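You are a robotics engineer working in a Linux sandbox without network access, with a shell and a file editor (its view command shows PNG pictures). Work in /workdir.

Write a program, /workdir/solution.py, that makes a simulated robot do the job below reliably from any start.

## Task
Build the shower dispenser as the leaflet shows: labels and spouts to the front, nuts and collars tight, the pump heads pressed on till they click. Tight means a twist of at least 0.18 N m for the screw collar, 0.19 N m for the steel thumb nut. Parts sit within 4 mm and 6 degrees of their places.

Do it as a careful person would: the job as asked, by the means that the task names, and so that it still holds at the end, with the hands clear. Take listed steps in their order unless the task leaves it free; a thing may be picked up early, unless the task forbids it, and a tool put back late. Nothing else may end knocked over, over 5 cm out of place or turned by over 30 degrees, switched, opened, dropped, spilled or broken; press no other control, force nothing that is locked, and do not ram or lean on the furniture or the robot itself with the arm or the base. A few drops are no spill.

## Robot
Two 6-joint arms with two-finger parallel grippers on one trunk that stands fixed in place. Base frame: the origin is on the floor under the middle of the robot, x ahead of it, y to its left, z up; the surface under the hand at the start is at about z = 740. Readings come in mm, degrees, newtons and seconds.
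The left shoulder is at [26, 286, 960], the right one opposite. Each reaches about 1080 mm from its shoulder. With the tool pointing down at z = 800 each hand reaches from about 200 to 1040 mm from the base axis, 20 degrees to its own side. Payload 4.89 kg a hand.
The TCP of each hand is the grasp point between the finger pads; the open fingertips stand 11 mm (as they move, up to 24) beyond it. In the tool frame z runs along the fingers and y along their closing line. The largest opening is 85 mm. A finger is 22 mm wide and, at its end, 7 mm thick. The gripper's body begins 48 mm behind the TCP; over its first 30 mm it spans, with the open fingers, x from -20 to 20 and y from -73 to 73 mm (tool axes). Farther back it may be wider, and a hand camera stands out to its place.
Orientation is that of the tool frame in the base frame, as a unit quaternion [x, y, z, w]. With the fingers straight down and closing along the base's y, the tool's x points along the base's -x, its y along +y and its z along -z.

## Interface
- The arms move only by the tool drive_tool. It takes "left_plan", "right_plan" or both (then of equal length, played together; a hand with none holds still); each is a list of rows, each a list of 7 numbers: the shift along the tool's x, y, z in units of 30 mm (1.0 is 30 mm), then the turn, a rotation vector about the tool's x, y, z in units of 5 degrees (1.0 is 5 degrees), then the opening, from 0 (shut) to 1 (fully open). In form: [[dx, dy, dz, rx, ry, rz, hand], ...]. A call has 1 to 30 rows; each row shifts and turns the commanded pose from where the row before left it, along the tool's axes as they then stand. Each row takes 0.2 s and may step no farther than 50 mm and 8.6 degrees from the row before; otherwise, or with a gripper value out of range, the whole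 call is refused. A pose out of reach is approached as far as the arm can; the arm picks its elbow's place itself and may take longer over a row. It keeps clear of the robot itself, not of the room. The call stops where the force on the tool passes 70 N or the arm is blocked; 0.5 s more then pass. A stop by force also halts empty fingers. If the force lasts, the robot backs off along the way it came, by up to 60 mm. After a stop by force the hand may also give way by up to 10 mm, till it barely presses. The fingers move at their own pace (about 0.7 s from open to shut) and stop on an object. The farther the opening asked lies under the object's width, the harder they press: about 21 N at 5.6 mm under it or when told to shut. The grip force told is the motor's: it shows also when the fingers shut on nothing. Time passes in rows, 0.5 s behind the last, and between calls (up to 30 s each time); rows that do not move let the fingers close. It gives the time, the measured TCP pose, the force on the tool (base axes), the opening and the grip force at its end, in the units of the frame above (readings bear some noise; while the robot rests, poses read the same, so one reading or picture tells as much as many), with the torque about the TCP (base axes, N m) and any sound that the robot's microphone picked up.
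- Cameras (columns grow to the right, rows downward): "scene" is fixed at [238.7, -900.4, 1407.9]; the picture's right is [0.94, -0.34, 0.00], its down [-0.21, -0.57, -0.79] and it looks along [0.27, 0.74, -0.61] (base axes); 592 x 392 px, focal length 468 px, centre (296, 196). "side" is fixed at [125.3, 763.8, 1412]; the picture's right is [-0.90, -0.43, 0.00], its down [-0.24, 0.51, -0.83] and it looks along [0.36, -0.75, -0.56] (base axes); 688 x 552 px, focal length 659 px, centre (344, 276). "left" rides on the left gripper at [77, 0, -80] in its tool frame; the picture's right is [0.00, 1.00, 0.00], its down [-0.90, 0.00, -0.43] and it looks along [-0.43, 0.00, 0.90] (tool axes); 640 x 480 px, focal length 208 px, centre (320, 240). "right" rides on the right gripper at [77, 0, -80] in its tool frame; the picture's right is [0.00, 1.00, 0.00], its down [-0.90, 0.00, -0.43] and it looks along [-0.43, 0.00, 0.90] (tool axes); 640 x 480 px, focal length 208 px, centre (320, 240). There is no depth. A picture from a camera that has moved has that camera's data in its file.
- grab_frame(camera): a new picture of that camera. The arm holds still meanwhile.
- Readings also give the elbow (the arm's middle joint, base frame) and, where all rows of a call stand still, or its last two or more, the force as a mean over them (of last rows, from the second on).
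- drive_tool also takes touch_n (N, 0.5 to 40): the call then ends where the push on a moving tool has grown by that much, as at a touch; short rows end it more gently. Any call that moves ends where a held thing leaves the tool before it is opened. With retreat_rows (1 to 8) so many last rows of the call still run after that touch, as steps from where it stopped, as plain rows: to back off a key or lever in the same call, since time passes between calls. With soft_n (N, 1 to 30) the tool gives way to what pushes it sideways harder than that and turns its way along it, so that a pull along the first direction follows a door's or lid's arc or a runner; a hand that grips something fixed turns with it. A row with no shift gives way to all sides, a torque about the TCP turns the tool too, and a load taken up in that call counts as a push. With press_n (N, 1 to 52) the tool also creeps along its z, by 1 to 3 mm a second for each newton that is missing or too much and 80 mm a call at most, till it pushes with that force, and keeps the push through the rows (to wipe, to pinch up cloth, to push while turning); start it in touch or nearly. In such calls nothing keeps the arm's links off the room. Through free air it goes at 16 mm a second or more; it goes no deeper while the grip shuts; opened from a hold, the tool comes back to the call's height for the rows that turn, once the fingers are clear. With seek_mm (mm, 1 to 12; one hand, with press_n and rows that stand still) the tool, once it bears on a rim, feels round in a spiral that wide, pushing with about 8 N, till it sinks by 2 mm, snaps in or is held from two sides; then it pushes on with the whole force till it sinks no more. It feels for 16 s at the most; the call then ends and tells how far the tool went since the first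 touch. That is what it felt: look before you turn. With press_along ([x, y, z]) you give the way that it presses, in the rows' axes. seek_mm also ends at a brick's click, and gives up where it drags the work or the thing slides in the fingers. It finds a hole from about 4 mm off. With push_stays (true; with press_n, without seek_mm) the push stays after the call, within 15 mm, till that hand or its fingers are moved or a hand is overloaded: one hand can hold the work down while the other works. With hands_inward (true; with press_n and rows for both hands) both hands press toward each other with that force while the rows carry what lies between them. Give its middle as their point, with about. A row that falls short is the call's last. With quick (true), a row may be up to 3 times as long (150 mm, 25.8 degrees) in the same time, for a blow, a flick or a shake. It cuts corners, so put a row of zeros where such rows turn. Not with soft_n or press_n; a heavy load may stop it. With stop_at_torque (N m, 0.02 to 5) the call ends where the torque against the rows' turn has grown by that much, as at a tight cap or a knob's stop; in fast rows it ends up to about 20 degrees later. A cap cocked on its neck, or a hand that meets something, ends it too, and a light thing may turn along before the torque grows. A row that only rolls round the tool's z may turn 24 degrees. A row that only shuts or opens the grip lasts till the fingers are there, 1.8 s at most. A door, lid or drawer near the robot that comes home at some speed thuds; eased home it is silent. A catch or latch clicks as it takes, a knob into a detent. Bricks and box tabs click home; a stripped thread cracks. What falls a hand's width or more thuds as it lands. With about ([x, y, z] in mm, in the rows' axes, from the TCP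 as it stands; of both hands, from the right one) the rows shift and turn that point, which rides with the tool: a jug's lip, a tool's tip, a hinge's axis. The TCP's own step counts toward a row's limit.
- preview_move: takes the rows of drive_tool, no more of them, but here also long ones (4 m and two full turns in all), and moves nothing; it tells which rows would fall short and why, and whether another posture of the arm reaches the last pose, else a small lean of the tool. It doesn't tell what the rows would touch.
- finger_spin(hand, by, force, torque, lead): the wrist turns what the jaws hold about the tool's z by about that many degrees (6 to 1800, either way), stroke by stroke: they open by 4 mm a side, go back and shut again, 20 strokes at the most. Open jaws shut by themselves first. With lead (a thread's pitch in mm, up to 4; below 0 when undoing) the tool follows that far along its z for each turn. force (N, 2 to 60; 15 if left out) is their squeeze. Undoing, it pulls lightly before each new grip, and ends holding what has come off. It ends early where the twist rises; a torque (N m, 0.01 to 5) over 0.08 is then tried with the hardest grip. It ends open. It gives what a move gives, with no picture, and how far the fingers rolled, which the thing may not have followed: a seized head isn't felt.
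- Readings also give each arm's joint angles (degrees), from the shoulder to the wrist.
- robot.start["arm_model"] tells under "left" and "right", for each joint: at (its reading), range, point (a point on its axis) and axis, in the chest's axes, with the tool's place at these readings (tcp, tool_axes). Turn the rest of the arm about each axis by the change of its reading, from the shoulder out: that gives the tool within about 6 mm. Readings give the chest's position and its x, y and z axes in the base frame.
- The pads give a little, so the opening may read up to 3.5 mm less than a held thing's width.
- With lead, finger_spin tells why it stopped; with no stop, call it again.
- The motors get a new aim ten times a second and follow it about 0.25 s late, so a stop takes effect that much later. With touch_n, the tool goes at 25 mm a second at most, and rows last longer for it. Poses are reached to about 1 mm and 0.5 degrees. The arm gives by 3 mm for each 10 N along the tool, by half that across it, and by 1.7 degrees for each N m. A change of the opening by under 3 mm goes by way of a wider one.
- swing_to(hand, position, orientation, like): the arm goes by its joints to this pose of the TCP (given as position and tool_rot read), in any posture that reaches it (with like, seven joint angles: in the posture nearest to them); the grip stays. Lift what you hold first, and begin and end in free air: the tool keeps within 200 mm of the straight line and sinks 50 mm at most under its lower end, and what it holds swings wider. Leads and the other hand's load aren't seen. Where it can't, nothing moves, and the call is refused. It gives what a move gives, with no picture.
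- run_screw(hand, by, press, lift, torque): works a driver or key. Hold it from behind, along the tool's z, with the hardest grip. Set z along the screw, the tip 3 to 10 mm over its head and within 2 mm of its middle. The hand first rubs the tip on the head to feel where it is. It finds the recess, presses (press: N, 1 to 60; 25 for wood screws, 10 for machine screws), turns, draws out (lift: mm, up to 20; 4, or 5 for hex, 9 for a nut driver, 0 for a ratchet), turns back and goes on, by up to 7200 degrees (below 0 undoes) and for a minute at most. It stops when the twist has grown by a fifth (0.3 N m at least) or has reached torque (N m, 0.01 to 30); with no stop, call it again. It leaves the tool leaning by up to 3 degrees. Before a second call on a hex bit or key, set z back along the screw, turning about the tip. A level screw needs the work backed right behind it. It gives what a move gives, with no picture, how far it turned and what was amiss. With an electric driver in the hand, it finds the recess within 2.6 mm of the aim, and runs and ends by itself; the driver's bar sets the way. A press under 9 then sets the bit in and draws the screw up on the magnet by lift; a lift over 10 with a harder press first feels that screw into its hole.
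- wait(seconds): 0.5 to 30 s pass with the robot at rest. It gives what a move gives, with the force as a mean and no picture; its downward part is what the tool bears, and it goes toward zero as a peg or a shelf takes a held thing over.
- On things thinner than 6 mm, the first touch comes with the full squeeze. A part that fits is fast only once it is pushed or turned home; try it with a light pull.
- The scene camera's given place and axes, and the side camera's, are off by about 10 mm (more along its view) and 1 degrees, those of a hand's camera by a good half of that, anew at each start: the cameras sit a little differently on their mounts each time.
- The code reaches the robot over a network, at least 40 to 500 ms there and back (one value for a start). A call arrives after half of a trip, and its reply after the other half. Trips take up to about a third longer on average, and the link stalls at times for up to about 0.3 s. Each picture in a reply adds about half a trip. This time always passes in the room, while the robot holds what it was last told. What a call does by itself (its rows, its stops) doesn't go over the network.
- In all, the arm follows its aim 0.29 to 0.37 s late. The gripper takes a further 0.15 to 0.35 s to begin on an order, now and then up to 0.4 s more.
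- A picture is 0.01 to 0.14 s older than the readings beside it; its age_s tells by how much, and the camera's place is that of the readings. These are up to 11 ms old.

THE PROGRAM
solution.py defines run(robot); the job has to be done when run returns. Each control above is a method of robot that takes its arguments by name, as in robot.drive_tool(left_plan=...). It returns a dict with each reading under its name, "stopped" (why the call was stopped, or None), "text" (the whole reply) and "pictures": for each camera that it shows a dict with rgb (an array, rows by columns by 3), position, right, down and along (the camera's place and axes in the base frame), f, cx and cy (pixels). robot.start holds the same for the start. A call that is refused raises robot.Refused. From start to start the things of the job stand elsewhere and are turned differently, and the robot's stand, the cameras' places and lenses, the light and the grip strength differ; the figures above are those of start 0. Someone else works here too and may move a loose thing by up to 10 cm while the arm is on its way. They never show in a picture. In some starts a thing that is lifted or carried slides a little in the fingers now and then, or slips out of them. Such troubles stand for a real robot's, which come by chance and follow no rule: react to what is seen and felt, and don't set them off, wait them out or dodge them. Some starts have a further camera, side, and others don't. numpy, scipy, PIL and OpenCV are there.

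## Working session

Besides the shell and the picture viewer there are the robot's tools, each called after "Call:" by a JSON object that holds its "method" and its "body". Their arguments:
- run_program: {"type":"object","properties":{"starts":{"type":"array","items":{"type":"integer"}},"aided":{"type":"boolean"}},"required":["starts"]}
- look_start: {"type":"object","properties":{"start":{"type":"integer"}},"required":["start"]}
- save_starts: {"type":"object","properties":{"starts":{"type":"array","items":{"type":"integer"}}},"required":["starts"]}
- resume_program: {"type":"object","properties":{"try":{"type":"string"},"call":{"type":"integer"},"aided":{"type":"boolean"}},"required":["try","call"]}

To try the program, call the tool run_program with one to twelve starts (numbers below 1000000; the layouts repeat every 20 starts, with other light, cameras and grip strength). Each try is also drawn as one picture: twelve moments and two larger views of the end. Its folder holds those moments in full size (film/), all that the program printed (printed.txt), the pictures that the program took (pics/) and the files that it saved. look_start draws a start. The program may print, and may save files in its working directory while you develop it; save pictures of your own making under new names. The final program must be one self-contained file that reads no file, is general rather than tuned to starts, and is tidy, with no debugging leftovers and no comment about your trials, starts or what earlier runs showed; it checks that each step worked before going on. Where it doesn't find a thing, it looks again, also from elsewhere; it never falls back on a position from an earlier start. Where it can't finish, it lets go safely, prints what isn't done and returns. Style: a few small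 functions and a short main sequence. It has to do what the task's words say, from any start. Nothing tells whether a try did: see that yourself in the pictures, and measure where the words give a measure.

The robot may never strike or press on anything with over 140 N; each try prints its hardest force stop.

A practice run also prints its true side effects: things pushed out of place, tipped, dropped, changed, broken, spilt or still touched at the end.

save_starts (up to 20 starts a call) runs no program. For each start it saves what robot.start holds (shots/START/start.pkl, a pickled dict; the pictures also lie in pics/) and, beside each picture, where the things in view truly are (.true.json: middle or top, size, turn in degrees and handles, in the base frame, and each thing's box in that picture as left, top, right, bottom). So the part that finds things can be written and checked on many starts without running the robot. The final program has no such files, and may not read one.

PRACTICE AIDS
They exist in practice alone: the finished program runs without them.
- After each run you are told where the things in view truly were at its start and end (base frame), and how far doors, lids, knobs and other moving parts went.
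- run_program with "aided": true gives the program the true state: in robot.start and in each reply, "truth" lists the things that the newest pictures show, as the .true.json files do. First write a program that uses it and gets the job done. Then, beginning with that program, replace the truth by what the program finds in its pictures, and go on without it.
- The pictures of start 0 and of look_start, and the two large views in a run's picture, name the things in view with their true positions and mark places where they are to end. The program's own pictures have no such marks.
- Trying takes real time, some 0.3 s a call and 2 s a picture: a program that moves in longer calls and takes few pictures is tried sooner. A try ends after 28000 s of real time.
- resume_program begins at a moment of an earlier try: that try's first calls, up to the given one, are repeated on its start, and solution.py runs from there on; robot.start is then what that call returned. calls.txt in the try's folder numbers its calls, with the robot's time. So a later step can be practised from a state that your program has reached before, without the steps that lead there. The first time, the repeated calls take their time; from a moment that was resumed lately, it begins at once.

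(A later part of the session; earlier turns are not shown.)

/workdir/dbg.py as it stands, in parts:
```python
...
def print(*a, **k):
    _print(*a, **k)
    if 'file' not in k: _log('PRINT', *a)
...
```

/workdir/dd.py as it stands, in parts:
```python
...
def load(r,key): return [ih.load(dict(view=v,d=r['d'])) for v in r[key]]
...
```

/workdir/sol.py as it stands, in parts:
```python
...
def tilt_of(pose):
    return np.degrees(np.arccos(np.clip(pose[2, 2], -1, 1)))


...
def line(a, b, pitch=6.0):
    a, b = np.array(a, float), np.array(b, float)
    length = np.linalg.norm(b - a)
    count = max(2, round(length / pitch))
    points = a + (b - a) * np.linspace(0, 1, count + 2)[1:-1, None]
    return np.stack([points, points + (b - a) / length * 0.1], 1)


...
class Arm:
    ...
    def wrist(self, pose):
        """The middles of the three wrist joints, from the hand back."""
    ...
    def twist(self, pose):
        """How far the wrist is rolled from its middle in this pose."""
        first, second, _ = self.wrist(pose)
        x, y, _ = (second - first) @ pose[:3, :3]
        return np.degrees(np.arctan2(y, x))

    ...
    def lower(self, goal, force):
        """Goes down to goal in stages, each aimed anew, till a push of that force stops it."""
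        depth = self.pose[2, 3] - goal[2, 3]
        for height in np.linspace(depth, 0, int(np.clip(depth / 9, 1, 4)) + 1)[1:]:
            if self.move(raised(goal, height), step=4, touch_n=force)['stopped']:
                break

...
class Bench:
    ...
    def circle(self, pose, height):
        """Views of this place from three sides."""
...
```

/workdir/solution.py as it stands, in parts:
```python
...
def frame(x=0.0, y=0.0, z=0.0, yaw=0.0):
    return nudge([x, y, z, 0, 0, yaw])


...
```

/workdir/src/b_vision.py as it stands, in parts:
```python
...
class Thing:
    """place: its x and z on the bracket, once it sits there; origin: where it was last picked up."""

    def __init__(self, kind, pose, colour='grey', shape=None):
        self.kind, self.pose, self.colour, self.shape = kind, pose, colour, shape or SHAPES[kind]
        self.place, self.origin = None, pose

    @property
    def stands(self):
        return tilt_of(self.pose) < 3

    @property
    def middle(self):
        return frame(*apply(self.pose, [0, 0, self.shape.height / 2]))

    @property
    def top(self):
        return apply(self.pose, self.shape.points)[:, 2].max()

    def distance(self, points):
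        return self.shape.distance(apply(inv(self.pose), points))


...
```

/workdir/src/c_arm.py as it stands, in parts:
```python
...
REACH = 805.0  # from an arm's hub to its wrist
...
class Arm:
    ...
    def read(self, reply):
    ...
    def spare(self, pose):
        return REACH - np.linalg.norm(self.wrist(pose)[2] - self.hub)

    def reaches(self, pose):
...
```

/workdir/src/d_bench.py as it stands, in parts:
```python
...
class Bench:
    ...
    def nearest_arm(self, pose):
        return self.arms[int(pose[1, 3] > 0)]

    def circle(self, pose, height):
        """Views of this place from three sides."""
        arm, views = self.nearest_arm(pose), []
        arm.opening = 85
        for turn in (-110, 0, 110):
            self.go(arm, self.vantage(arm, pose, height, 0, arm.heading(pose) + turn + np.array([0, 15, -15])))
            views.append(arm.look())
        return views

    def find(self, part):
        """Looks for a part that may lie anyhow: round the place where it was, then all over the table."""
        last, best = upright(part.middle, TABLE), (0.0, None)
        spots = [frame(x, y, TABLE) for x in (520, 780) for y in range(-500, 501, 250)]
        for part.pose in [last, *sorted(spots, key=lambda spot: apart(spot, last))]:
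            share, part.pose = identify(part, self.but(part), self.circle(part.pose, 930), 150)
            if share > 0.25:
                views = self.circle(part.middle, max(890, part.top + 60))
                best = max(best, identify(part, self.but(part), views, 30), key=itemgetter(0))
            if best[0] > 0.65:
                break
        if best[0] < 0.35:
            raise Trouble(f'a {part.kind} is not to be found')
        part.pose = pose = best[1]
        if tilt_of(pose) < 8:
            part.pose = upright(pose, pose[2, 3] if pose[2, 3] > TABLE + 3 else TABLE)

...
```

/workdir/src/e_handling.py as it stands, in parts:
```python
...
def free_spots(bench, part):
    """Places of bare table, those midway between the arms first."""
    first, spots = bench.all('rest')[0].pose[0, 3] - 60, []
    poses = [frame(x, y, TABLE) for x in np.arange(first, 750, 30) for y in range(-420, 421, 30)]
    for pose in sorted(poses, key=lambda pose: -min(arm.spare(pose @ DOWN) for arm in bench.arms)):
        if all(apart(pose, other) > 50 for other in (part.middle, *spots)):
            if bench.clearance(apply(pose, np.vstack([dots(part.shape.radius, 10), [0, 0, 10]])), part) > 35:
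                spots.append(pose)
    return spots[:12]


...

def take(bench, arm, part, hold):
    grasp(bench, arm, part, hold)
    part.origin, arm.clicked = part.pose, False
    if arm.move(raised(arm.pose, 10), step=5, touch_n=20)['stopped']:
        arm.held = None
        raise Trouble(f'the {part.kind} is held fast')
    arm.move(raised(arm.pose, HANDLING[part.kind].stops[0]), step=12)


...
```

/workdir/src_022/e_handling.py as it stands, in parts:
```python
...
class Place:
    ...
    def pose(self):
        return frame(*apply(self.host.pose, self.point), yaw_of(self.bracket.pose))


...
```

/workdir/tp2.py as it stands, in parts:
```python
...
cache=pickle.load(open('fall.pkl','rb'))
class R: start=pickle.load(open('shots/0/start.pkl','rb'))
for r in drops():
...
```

```bash
cd /workdir && cat > tq.py <<'E'
import pickle,collections,re
from sol import *
class R: start=pickle.load(open('shots/0/start.pkl','rb'))
A={n:Arm(R,n) for n in('left','right')}
O=pickle.load(open('runs/028_start0/prev.pkl','rb'))
print(collections.Counter(re.sub(r'[\d.]+','#',o[3])[:150] for o in O).most_common(12))
rows=[]
for n,p,poses,t in O:
    a=A[n];d=[np.linalg.norm(a.wrist(q)[2]-a.hub) for q in poses];h=[np.hypot(*(a.wrist(q)[2]-a.hub)[:2]) for q in poses]
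    bad='short' in t and 'no row' not in t.lower()
    rows.append((bad,min(d),max(d),min(h),min(a.wrist(q)[0][0] for q in poses),max(abs(a.twist(q)) for q in poses),n,p,t))
for r in sorted(rows,key=lambda r:-r[1]):
    if r[0] and r[1]>200: print(r[6][0],np.round(r[1:6]),r[7][:3,3].round(),round(180-tilt_of(r[7])),re.sub(r'.*?(row \d+:)',r'\1',r[8],1)[:110])
for lo in range(0,400,25):
    s=[r[0] for r in rows if lo<=r[1]<lo+25];print(lo,len(s),sum(s),end=' | ')
E
python tq.py
```

```text
[('every row is in reach', 775), ('left hand would fall short: row # (row #: the arm would meet the other arm; short by # mm and # degrees; no clear posture reaches the last pose from h', 12), ("left hand would fall short: row # (row #: the arm would meet the robot's body; short by # mm and # degrees; no clear posture reaches the last pose fro", 12), ('right hand would fall short: row # (row #: the arm would meet the other arm; short by # mm and # degrees; no clear posture reaches the last pose from ', 10), ("right hand would fall short: row # (row #: the arm would meet the robot's body; short by # mm and # degrees; no clear posture reaches the last pose fr", 10), ('right hand would fall short: row #, # (row #: the arm would meet the other arm; short by # mm and # degrees; no clear posture reaches the last pose fr', 8), ('left hand would fall short: row #, #, #, # (row #: the arm would meet the other arm; short by # mm and # degrees; no clear posture reaches the last po', 7), ("right hand would fall short: row #, # (row #: the arm would meet the robot's body; short by # mm and # degrees; no clear posture reaches the last pose", 5), ('right hand would fall short: row #, #, #, #, #, #, #, # (row #: joint # at its end (# is at the shoulder); short by # mm and # degrees; no clear postu',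 4), ('right hand would fall short: row #, #, # (row #: the arm would meet the other arm; short by # mm and # degrees; no clear posture reaches the last pose', 4), ('left hand would fall short: row #, #, # (row #: the arm would meet the other arm; short by # mm and # degrees; no clear posture reaches the last pose ', 4), ('left hand would fall short: row #, # (row #: the arm would meet the other arm; short by # mm and # degrees; no clear posture reaches the last pose fro', 4)]
r [530. 777. 451. 283. 108.] [424. 409. 867.] 36 row 13: the arm would meet the other arm; short by 28.0 mm and 7.0 degrees; no clear posture reaches the last 
r [530. 777. 451. 141. 100.] [344. 424. 932.] 58 row 13: the arm would meet the other arm; short by 6.0 mm and 2.0 degrees; no clear posture reaches the last p
r [530. 757. 451. 177. 130.] [381. 448. 878.] 58 row 14: the arm would meet the other arm; short by 36.0 mm and 9.0 degrees; no clear posture reaches the last 
r [530. 616. 451. 194.  76.] [361. 152. 917.] 54 row 24: the arm would meet the other arm; short by 8.0 mm and 3.0 degrees; no clear posture reaches the last p
r [530. 766. 451. 265.  83.] [440. 334. 905.] 54 row 26: the arm would meet the other arm; short by 20.0 mm and 5.0 degrees; no clear posture reaches the last 
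r [530. 716. 451. 209.  53.] [350. 237. 869.] 54 row 22: the arm would meet the other arm; short by 20.0 mm and 5.0 degrees; no clear posture reaches the last 
r [530. 659. 451. 150. 110.] [ 292.  299. 1011.] 36 row 14: the arm would meet the other arm; short by 47.0 mm and 14.0 degrees; no clear posture reaches the last
r [530. 673. 451. 138. 132.] [330. 381. 802.] 54 row 13: the arm would meet the other arm; short by 27.0 mm and 8.0 degrees; no clear posture reaches the last 
r [530. 712. 451. 270. 158.] [453. 414. 933.] 58 row 16: the arm would meet the other arm; short by 6.0 mm and 2.0 degrees; no clear posture reaches the last p
r [530. 591. 451. 160.  73.] [327.  99. 973.] 54 row 25: the arm would meet the other arm; short by 15.0 mm and 5.0 degrees; no clear posture reaches the last 
r [530. 684. 451. 156. 109.] [298. 346. 940.] 36 row 13: the arm would meet the other arm; short by 24.0 mm and 7.0 degrees; no clear posture reaches the last 
r [530. 709. 451. 173. 117.] [ 314.  365. 1011.] 36 row 14: the arm would meet the other arm; short by 54.0 mm and 15.0 degrees; no clear posture reaches the last
r [530. 707. 451. 223.  87.] [411. 261. 966.] 58 row 13: the arm would meet the other arm; short by 8.0 mm and 2.0 degrees; no clear posture reaches the last p
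l [529. 766. 449. 207. 136.] [ 339. -486.  785.] 36 row 13: the arm would meet the other arm; short by 52.0 mm and 14.0 degrees; no clear posture reaches the last
l [529. 728. 449. 222. 145.] [ 419. -418.  764.] 58 row 14: the arm would meet the other arm; short by 14.0 mm and 4.0 degrees; no clear posture reaches the last 
l [529. 578. 449. 131.  62.] [ 303. -127.  856.] 58 row 22: the arm would meet the other arm; short by 17.0 mm and 5.0 degrees; no clear posture reaches the last 
l [529. 745. 449. 105.  61.] [ 284. -300.  983.] 58 row 22: the arm would meet the other arm; short by 12.0 mm and 3.0 degrees; no clear posture reaches the last 
l [529. 678. 449. 255. 122.] [ 450. -307.  811.] 54 row 15: the arm would meet the other arm; short by 51.0 mm and 15.0 degrees; no clear posture reaches the last
l [529. 780. 449. 147. 112.] [ 289. -472.  803.] 36 row 11: the arm would meet the other arm; short by 16.0 mm and 4.0 degrees; no clear posture reaches the last 
l [529. 590. 449. 169.  71.] [ 336. -162.  775.] 54 row 22: the arm would meet the other arm; short by 15.0 mm and 4.0 degrees; no clear posture reaches the last 
l [529. 776. 449. 154.  75.] [ 333. -351. 1004.] 54 row 25: the arm would meet the other arm; short by 22.0 mm and 6.0 degrees; no clear posture reaches the last 
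l [529. 752. 449. 103. 128.] [ 305. -446. 1008.] 58 row 14: the arm would meet the other arm; short by 24.0 mm and 6.0 degrees; no clear posture reaches the last 
l [529. 738. 449. 118.  59.] [ 294. -299.  917.] 58 row 22: the arm would meet the other arm; short by 14.0 mm and 3.0 degrees; no clear posture reaches the last 
l [529. 629. 449. 256.  61.] [ 396. -147.  813.] 54 row 23: the arm would meet the other arm; short by 20.0 mm and 6.0 degrees; no clear posture reaches the last 
l [529. 708. 449. 315. 108.] [ 509. -274.  802.] 58 row 14: the arm would meet the robot's body; short by 8.0 mm and 2.0 degrees; no clear posture reaches the las
l [529. 801. 449. 305.  90.] [ 493. -374.  809.] 58 row 13: the arm would meet the other arm; short by 29.0 mm and 7.0 degrees; no clear posture reaches the last 
l [528. 655. 449. 151. 118.] [ 292. -353.  812.] 36 row 12: the arm would meet the other arm; short by 20.0 mm and 5.0 degrees; no clear posture reaches the last 
l [528. 802. 447. 334.  40.] [ 334. -385. 1028.] 0 row 12: the arm would meet the other arm; short by 4.0 mm and 0.0 degrees; no clear posture reaches the last p
l [512. 694. 440. 302.  64.] [ 302. -321.  907.] 0 row 11: the arm would meet the other arm; short by 29.0 mm and 0.0 degrees; no clear posture reaches the last 
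l [506. 741. 445. 309.  50.] [ 309. -392.  768.] 0 row 13: the arm would meet the other arm; short by 7.0 mm and 0.0 degrees; no clear posture reaches the last p
r [504. 749. 430. 162.  41.] [ 348.  460. 1027.] 54 row 12: the arm would meet the other arm; short by 46.0 mm and 3.0 degrees; no clear posture reaches the last 
l [504. 771. 441. 269.  23.] [ 423. -521.  898.] 54 row 13: the arm would meet the other arm; short by 32.0 mm and 2.0 degrees; no clear posture reaches the last 
l [503. 755. 445. 309.  62.] [ 451. -398.  794.] 36 row 12: the arm would meet the other arm; short by 26.0 mm and 1.0 degrees; no clear posture reaches the last 
l [502. 797. 443. 239.  54.] [ 379. -489.  811.] 36 row 12: the arm would meet the other arm; short by 22.0 mm and 1.0 degrees; no clear posture reaches the last 
r [501. 729. 438. 246.  26.] [411. 470. 917.] 54 row 12: the arm would meet the other arm; short by 24.0 mm and 2.0 degrees; no clear posture reaches the last 
l [499. 695. 435. 256.  42.] [ 450. -367.  949.] 54 row 11: the arm would meet the other arm; short by 33.0 mm and 3.0 degrees; no clear posture reaches the last 
l [496. 767. 442. 317.  79.] [ 501. -353.  834.] 54 row 11: the arm would meet the other arm; short by 20.0 mm and 2.0 degrees; no clear posture reaches the last 
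l [494. 713. 436. 234.  35.] [ 359. -438.  842.] 36 row 12: the arm would meet the other arm; short by 33.0 mm and 2.0 degrees; no clear posture reaches the last 
l [492. 707. 431. 245.  17.] [ 376. -483.  929.] 54 row 13: the arm would meet the other arm; short by 18.0 mm and 2.0 degrees; no clear posture reaches the last 
r [488. 713. 435. 231.  75.] [371. 363. 816.] 36 row 11: the arm would meet the other arm; short by 22.0 mm and 1.0 degrees; no clear posture reaches the last 
r [482. 788. 417. 229. 137.] [297. 304. 911.] 36 row 13: the arm would meet the other arm; short by 34.0 mm and 4.0 degrees; no clear posture reaches the last 
r [481. 677. 433. 255.  18.] [397. 437. 840.] 54 row 14: the arm would meet the other arm; short by 43.0 mm and 4.0 degrees; no clear posture reaches the last 
r [481. 720. 434. 215.  27.] [380. 463. 802.] 54 row 11: the arm would meet the other arm; short by 15.0 mm and 1.0 degrees; no clear posture reaches the last 
r [479. 733. 431. 300.  28.] [282. 514. 777.] 36 row 17: the arm would meet the other arm; short by 19.0 mm and 2.0 degrees; no clear posture reaches the last 
l [479. 645. 411. 165.  58.] [ 361. -308. 1002.] 54 row 11: the arm would meet the other arm; short by 58.0 mm and 5.0 degrees; no clear posture reaches the last 
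l [476. 753. 401.  94.  99.] [ 281. -355. 1020.] 54 row 10: the arm would meet the other arm; short by 35.0 mm and 2.0 degrees; no clear posture reaches the last 
r [465. 608. 408. 188.  70.] [382. 246. 948.] 54 row 10: the arm would meet the other arm; short by 36.0 mm and 4.0 degrees; no clear posture reaches the last 
r [447. 655. 407. 191.  98.] [369. 254. 821.] 54 row 10: the arm would meet the other arm; short by 47.0 mm and 5.0 degrees; no clear posture reaches the last 
l [446. 617. 404. 247.  99.] [ 415. -181.  866.] 54 row 12: the arm would meet the other arm; short by 34.0 mm and 4.0 degrees; no clear posture reaches the last 
l [441. 559. 388. 146.  67.] [ 341. -214.  950.] 54 row 9: the arm would meet the other arm; short by 41.0 mm and 4.0 degrees; no clear posture reaches the last p
r [439. 602. 413. 192.  27.] [364. 328. 753.] 54 row 13: the arm would meet the robot's body; short by 47.0 mm and 4.0 degrees; no clear posture reaches the la
r [398. 621. 358. 227. 151.] [289.  73. 831.] 54 row 17: the arm would meet the other arm; short by 23.0 mm and 4.0 degrees; no clear posture reaches the last 
r [387. 542. 372. 176. 153.] [362.  88. 784.] 54 row 17: the arm would meet the robot's body; short by 6.0 mm and 3.0 degrees; no clear posture reaches the las
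l [366. 530. 348.  97. 144.] [296. -70. 788.] 58 row 17: the arm would meet the robot's body; short by 9.0 mm and 4.0 degrees; no clear posture reaches the las
r [280. 530.  22. 232.  88.] [ 360. -414. 1041.] 36 row 24: the arm would meet the robot's body; short by 9.0 mm and 5.0 degrees; no clear posture reaches the las
l [243. 529. 158. 213.  36.] [308. 459. 928.] 54 row 20: the arm would meet the robot's body; short by 10.0 mm and 3.0 degrees; no clear posture reaches the la
r [240. 530. 213. 274. 148.] [342.   1. 768.] 58 row 24: the arm would meet the robot's body; short by 5.0 mm and 2.0 degrees; no clear posture reaches the las
l [238. 529.  53. 159. 176.] [ 300.  458. 1048.] 36 row 8: joint 6 at its end (1 is at the shoulder); short by 9.0 mm and 8.0 degrees; no clear posture reaches th
l [235. 529. 208. 156. 148.] [361. 141. 795.] 58 row 16: the arm would meet the robot's body; short by 4.0 mm and 2.0 degrees; no clear posture reaches the las
r [226. 530. 136. 292.  38.] [ 302. -394.  895.] 36 row 16: the arm would meet the robot's body; short by 7.0 mm and 2.0 degrees; no clear posture reaches the las
0 2 2 | 25 7 7 | 50 9 9 | 75 11 11 | 100 10 10 | 125 18 18 | 150 22 8 | 175 24 0 | 200 26 0 | 225 44 5 | 250 37 0 | 275 44 1 | 300 56 0 | 325 53 0 | 350 70 1 | 375 64 2 | /workdir/tq.py:13: DeprecationWarning: 'count' is passed as positional argument
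  if r[0] and r[1]>200: print(r[6][0],np.round(r[1:6]),r[7][:3,3].round(),round(180-tilt_of(r[7])),re.sub(r'.*?(row \d+:)',r'\1',r[8],1)[:110])
```

```bash
cd /workdir && cat >> tq.py <<'E'
print()
im=np.full((700,1300,3),255,np.uint8)
for r in sorted(rows,key=lambda r:r[0]):
    if r[1]<190: continue
    a=A[r[6]];w=a.wrist(r[7])[0]
    cv2.circle(im,(int(650-w[1]*a.side),int(700-w[0])),4,(0,0,255) if r[0] else (0,160,0),-1)
for k in range(0,700,100): cv2.line(im,(0,700-k),(1300,700-k),(200,200,200));cv2.putText(im,str(k),(0,700-k),0,.5,0)
for k in range(-600,700,200): cv2.line(im,(650-k,0),(650-k,700),(200,200,200));cv2.putText(im,str(k),(650-k,15),0,.5,0)
cv2.imwrite('v/u.png',im)
E
python tq.py >/dev/null 2>&1
```

```text
(no output)
```

View /workdir/v/u.png

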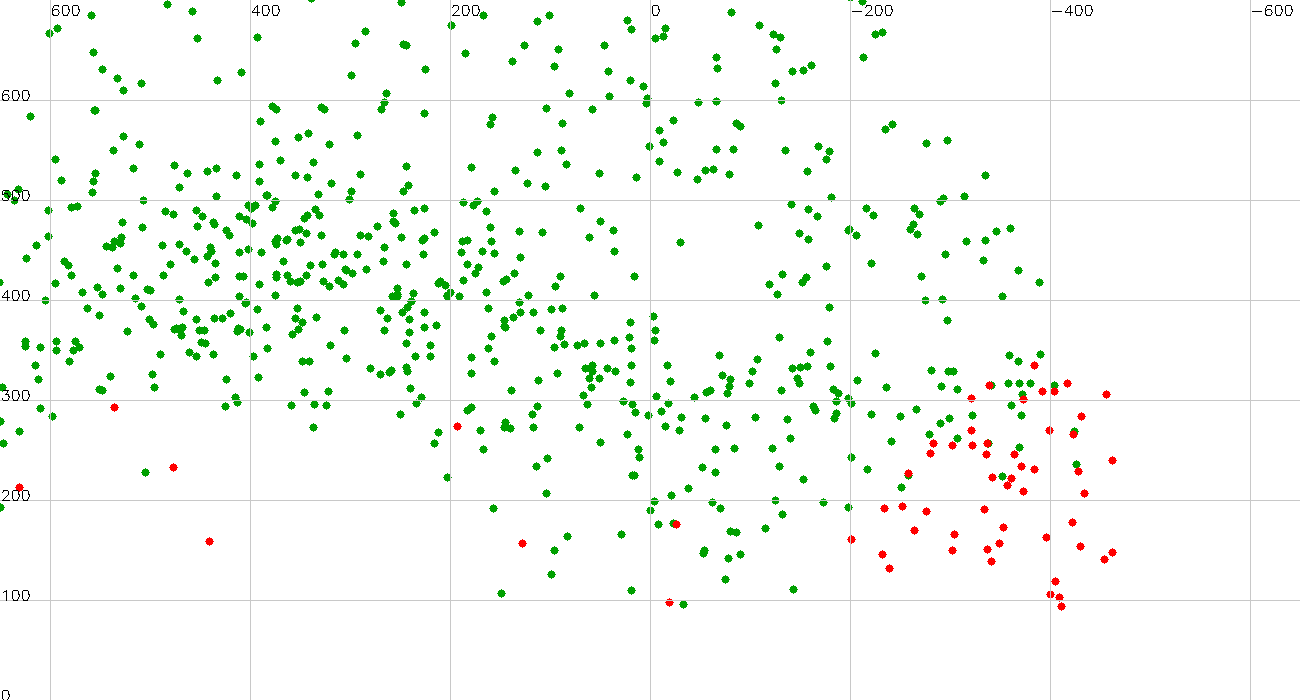

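```bash
cd /workdir && export OMP_NUM_THREADS=1 OPENBLAS_NUM_THREADS=1; cat o1.txt o2.txt | cut -c1-130 | tail -n +15 | grep -v "^OK"; python - <<'E'
def sub(f, a, b, n=1):
    s = open(f).read(); assert s.count(a) >= 1, (f, a); open(f, 'w').write(s.replace(a, b, n))
C='src/c_arm.py'
sub(C,'''        return REACH - np.linalg.norm(self.wrist(pose)[2] - self.hub)
''','''        """How far the wrist then is from the end of its reach, and from the robot itself."""
        (x, y, _), _, third = self.wrist(pose)
        distance = np.linalg.norm(third - self.hub)
        return min(REACH - distance, distance - 170, x - 290 + 0.15 * min(0, self.side * y))
''')
D='src/d_bench.py'
sub(D,"        arm, views = self.nearest_arm(pose), []\n","        arm, pose, views = self.nearest_arm(pose), frame(max(380, pose[0, 3]), pose[1, 3]), []\n")
sub(D,"best[0] > 0.65","best[0] > (0.5 if part.kind == 'bottle' else 0.65)")
sub('src/b_vision.py',"        self.place, self.origin = None, pose\n","        self.place, self.origin, self.stops = None, pose, []\n")
sub('src/b_vision.py','''origin: where it was last picked up."""''','''origin: where it was last picked up;
    stops: the spots on the table that it has been taken to."""''')
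E_='src/e_handling.py'
sub(E_,"(part.middle, *spots)","(part.middle, *part.stops, *spots)")
sub(E_,"                take(bench, arm, part, hold)\n","                part.stops.append(goal)\n                take(bench, arm, part, hold)\n")
E
./build.sh; (cat x3.py; echo "CHANCE = dict(bottle=.35, bar=.7, nut=.4, pump=.5, collar=.35, head=.35); STOP = None") >> solution.py; python tp2.py bottle | cut -c1-200
```

```text
BAD 131.0 bottle z765 t90 d168 -> q0.41 e60 T90 best true None 114s
BAD 133.0 bottle z765 t90 d143 -> q0.50 e27 T90 best true (np.float64(0.39), 6) 182s
BAD 120.2 collar z757 t180 d28 -> q0.56 e97 T92 best true None 32s
BAD 120.3 head z758 t0 d108 -> q0.57 e119 T105 best true None 43s
BAD 120.4 nut z752 t90 d86 -> q0.47 e5 T171 best true None 33s
BAD 121.7 head z750 t90 d73 -> q0.96 e136 T180 best true (np.float64(0.78), 9) 34s
BAD 122.2 collar z749 t0 d247 -> q0.40 e385 T86 best true None 26s
BAD 122.6 head z750 t180 d185 -> q0.51 e156 T77 best true None 44s
BAD 123.2 collar z757 t90 d192 -> q0.49 e356 T86 best true None 42s
BAD 123.4 nut z752 t90 d261 -> q0.84 e306 T92 best true None 21s
BAD 125.6 head z765 t85 d8 -> q0.49 e121 T81 best true None 39s
BAD 126.6 collar z749 t0 d249 -> q0.71 e84 T1 best true None 99s
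BAD 129.3 nut z747 t0 d40 -> q0.54 e8 T78 best true None 44s
BAD 133.2 collar z757 t90 d55 -> q0.56 e109 T83 best true None 39s
BAD 133.4 nut z752 t90 d49 -> q0.53 e195 T95 best true (np.float64(0.5), 20) 62s
BAD 133.6 collar z772 t39 d28 -> q0.51 e110 T91 best true None 56s
120.0 bottle at [466.  13. 786.] t91: 245 takes best 11.7 1.4s || 11.5 r tilt37 cam-0.6 tw47 sp140 -> r tilt54 cam+0.8 tw81 sp93 f0 lands [614. 150.] t0 2.5s
120.5 bottle at [676. 100. 764.] t88: 97 takes best 11.3 1.8s || 11.5 l tilt34 cam-0.6 tw-49 sp255 -> l tilt54 cam+0.8 tw13 sp111 f9 lands [584. 150.] t0 2.7s
121.0 bottle at [688. 382. 764.] t90: 14 takes best 9.9 1.0s || 11.5 l tilt36 cam-0.6 tw-50 sp183 -> l tilt54 cam+0.8 tw48 sp116 f9 lands [ 454. -210.] t0 1.6s
122.0 bottle at [729. -78. 766.] t90: 91 takes best 11.9 1.0s || 11.2 r tilt36 cam+0.6 tw-36 sp62 -> r tilt54 cam-0.8 tw-102 sp109 f0 lands [ 451. -330.] t0 1.7s
122.4 bottle at [556.   3. 784.] t102: 174 takes best 11.9 1.2s || 11.6 l tilt48 cam-0.7 tw18 sp101 -> l tilt54 cam+0.8 tw106 sp155 f1 lands [ 451. -330.] t0 1.7s
123.0 bottle at [603.  -2. 790.] t90: 26 takes best 8.5 1.6s || 5.6 r tilt36 cam-0.6 tw80 sp308 -> r tilt54 cam+0.8 tw-55 sp95 f9 lands [724.   0.] t0 2.3s
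123.5 bottle at [516. 255. 764.] t90: 136 takes best 11.9 0.7s || 11.7 l tilt36 cam-0.6 tw4 sp95 -> l tilt54 cam+0.8 tw-1 sp192 f1 lands [484. 180.] t0 1.4s
125.0 bottle at [772. 400. 765.] t90: 102 takes best 11.4 0.7s || 10.8 l tilt36 cam-0.6 tw155 sp84 -> l tilt54 cam+0.8 tw136 sp213 f2 lands [ 504. -210.] t0 2.0s
125.4 bottle at [725. 181. 781.] t71: 102 takes best 11.7 0.8s || 11.7 l tilt35 cam-0.6 tw13 sp289 -> l tilt36 cam+0.6 tw60 sp111 f0 lands [ 504. -210.] t0 1.7s
126.0 bottle at [731.  49. 790.] t90: 36 takes best 3.6 1.7s || 5.2 r tilt2 cam+0.0 tw68 sp101 -> r tilt0 cam+0.0 tw-3 sp129 f8 lands [464. 230.] t90 2.2s
129.0 bottle at [555. -37. 784.] t103: 207 takes best 11.8 1.2s || 11.4 r tilt49 cam-0.8 tw-25 sp92 -> r tilt54 cam+0.8 tw8 sp230 f1 lands [ 454. -210.] t0 1.8s
129.4 bottle at [556. 101. 776.] t84: 19 takes best 9.3 1.2s || 2.7 l tilt51 cam+0.7 tw-68 sp178 -> l tilt36 cam-0.6 tw-29 sp114 f7 lands [ 454. -210.] t0 1.8s
131.0 bottle at [563. 168. 765.] t91: 110 takes best 11.1 0.9s || 11.7 r tilt37 cam-0.6 tw-7 sp125 -> r tilt54 cam+0.8 tw-94 sp111 f3 lands [553. 300.] t0 1.5s
133.0 bottle at [391. 273. 766.] t90: 127 takes best 11.5 0.9s || 10.9 r tilt36 cam-0.6 tw16 sp22 -> r tilt54 cam+0.8 tw-41 sp136 f0 lands [623.   0.] t0 1.8s
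```

```bash
pkill -f fd6.py; cd /workdir; ls; cat build.sh; wc -l src/*; cat x3.py; tail -5 solution.py
```

```text
H0.pkl
H1.pkl
Hx.pkl
alltruth.py
an1.py
an2.py
ba1.py
build.sh
cal0.py
crop.py
data.py
dbg.py
dd.py
ef.py
fall.pkl
fd0.py
fd1.py
fd2.py
fd3.py
fd4.py
fd5.py
fd6.py
geo.py
he0L.pkl
he0R.pkl
ih.py
ih2.py
ih3.py
ih4.py
ih5.py
lab.pkl
lay.py
lg.sh
lib0.py
lib1.py
m1.py
m2.py
m3.py
m4.py
m4b.py
mont.py
o1.txt
o2.txt
pics
pr.sh
r1.pkl
r2.pkl
rg.py
rg2.py
runs
scan2.py
shots
sol.py
solution.py
src
src_022
src_025
start0
tb.py
tb2.py
tb3.py
td.py
tf.py
tl.py
tp.py
tp2.py
tp3.py
tq.py
tr.py
tv.py
tv2.py
tv3.py
tvx.py
tw.py
v
x1.py
x2.py
x3.py
x4.py
#!/bin/bash
cd /workdir; cat src/[a-z]_*.py > sol.py; if [ "$1" = final ]; then cp sol.py solution.py; else cat sol.py dbg.py > solution.py; fi; python -m pyflakes sol.py 2>/dev/null; python -c "import sol"
  232 src/a_shapes.py
  299 src/b_vision.py
  166 src/c_arm.py
  222 src/d_bench.py
  286 src/e_handling.py
  154 src/f_job.py
 1359 total

# ======== experiment: let parts fall on purpose during the job
_drive = Arm.drive; _X = dict(rng=None, plan={})
def _dropping(arm, steps, **options):
    part = arm.held
    if _X['rng'] is None and arm.mount.any(): _X['rng'] = np.random.default_rng(int(abs(arm.mount[0]) * 1e4))
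    if part and not options and len(steps) > 1:
        rng = _X['rng']
        if id(part) not in _X['plan']:
            _X['plan'][id(part)] = rng.uniform(40, 420) if rng.random() < CHANCE.get(part.kind, 0) else 1e9
        way = np.cumsum([np.linalg.norm(s[:3, 3]) for s in steps]); left = _X['plan'][id(part)]
        if way[-1] > left:
            k = int(np.searchsorted(way, left)); _X['plan'][id(part)] = 1e9
            rows = [[*s[:3, 3] / 30, *Rotation.from_matrix(s[:3, :3]).as_rotvec(degrees=True) / 5, 0 if i < k - 1 else (arm.width + 25) / 85] for i, s in enumerate(steps[:k + 2][:30])]
            arm.read(arm.robot.drive_tool(**{arm.name + '_plan': np.array(rows).tolist()}))
            arm.held = None; _log('DROP', part.kind, _fmt(part.pose))
            raise Trouble(f'the {part.kind} was let fall')
        _X['plan'][id(part)] = left - way[-1]
    return _drive(arm, steps, **options)
Arm.drive = _dropping
_install = install
def install(bench, part, place):
    if part.kind == STOP: raise Trouble('end of test')
    _install(bench, part, place)
_install = install
def install(bench, part, place):
    if part.kind == STOP: raise Trouble('end of test')
    _install(bench, part, place)
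CHANCE = dict(bottle=.35, bar=.7, nut=.4, pump=.5, collar=.35, head=.35); STOP = None
```

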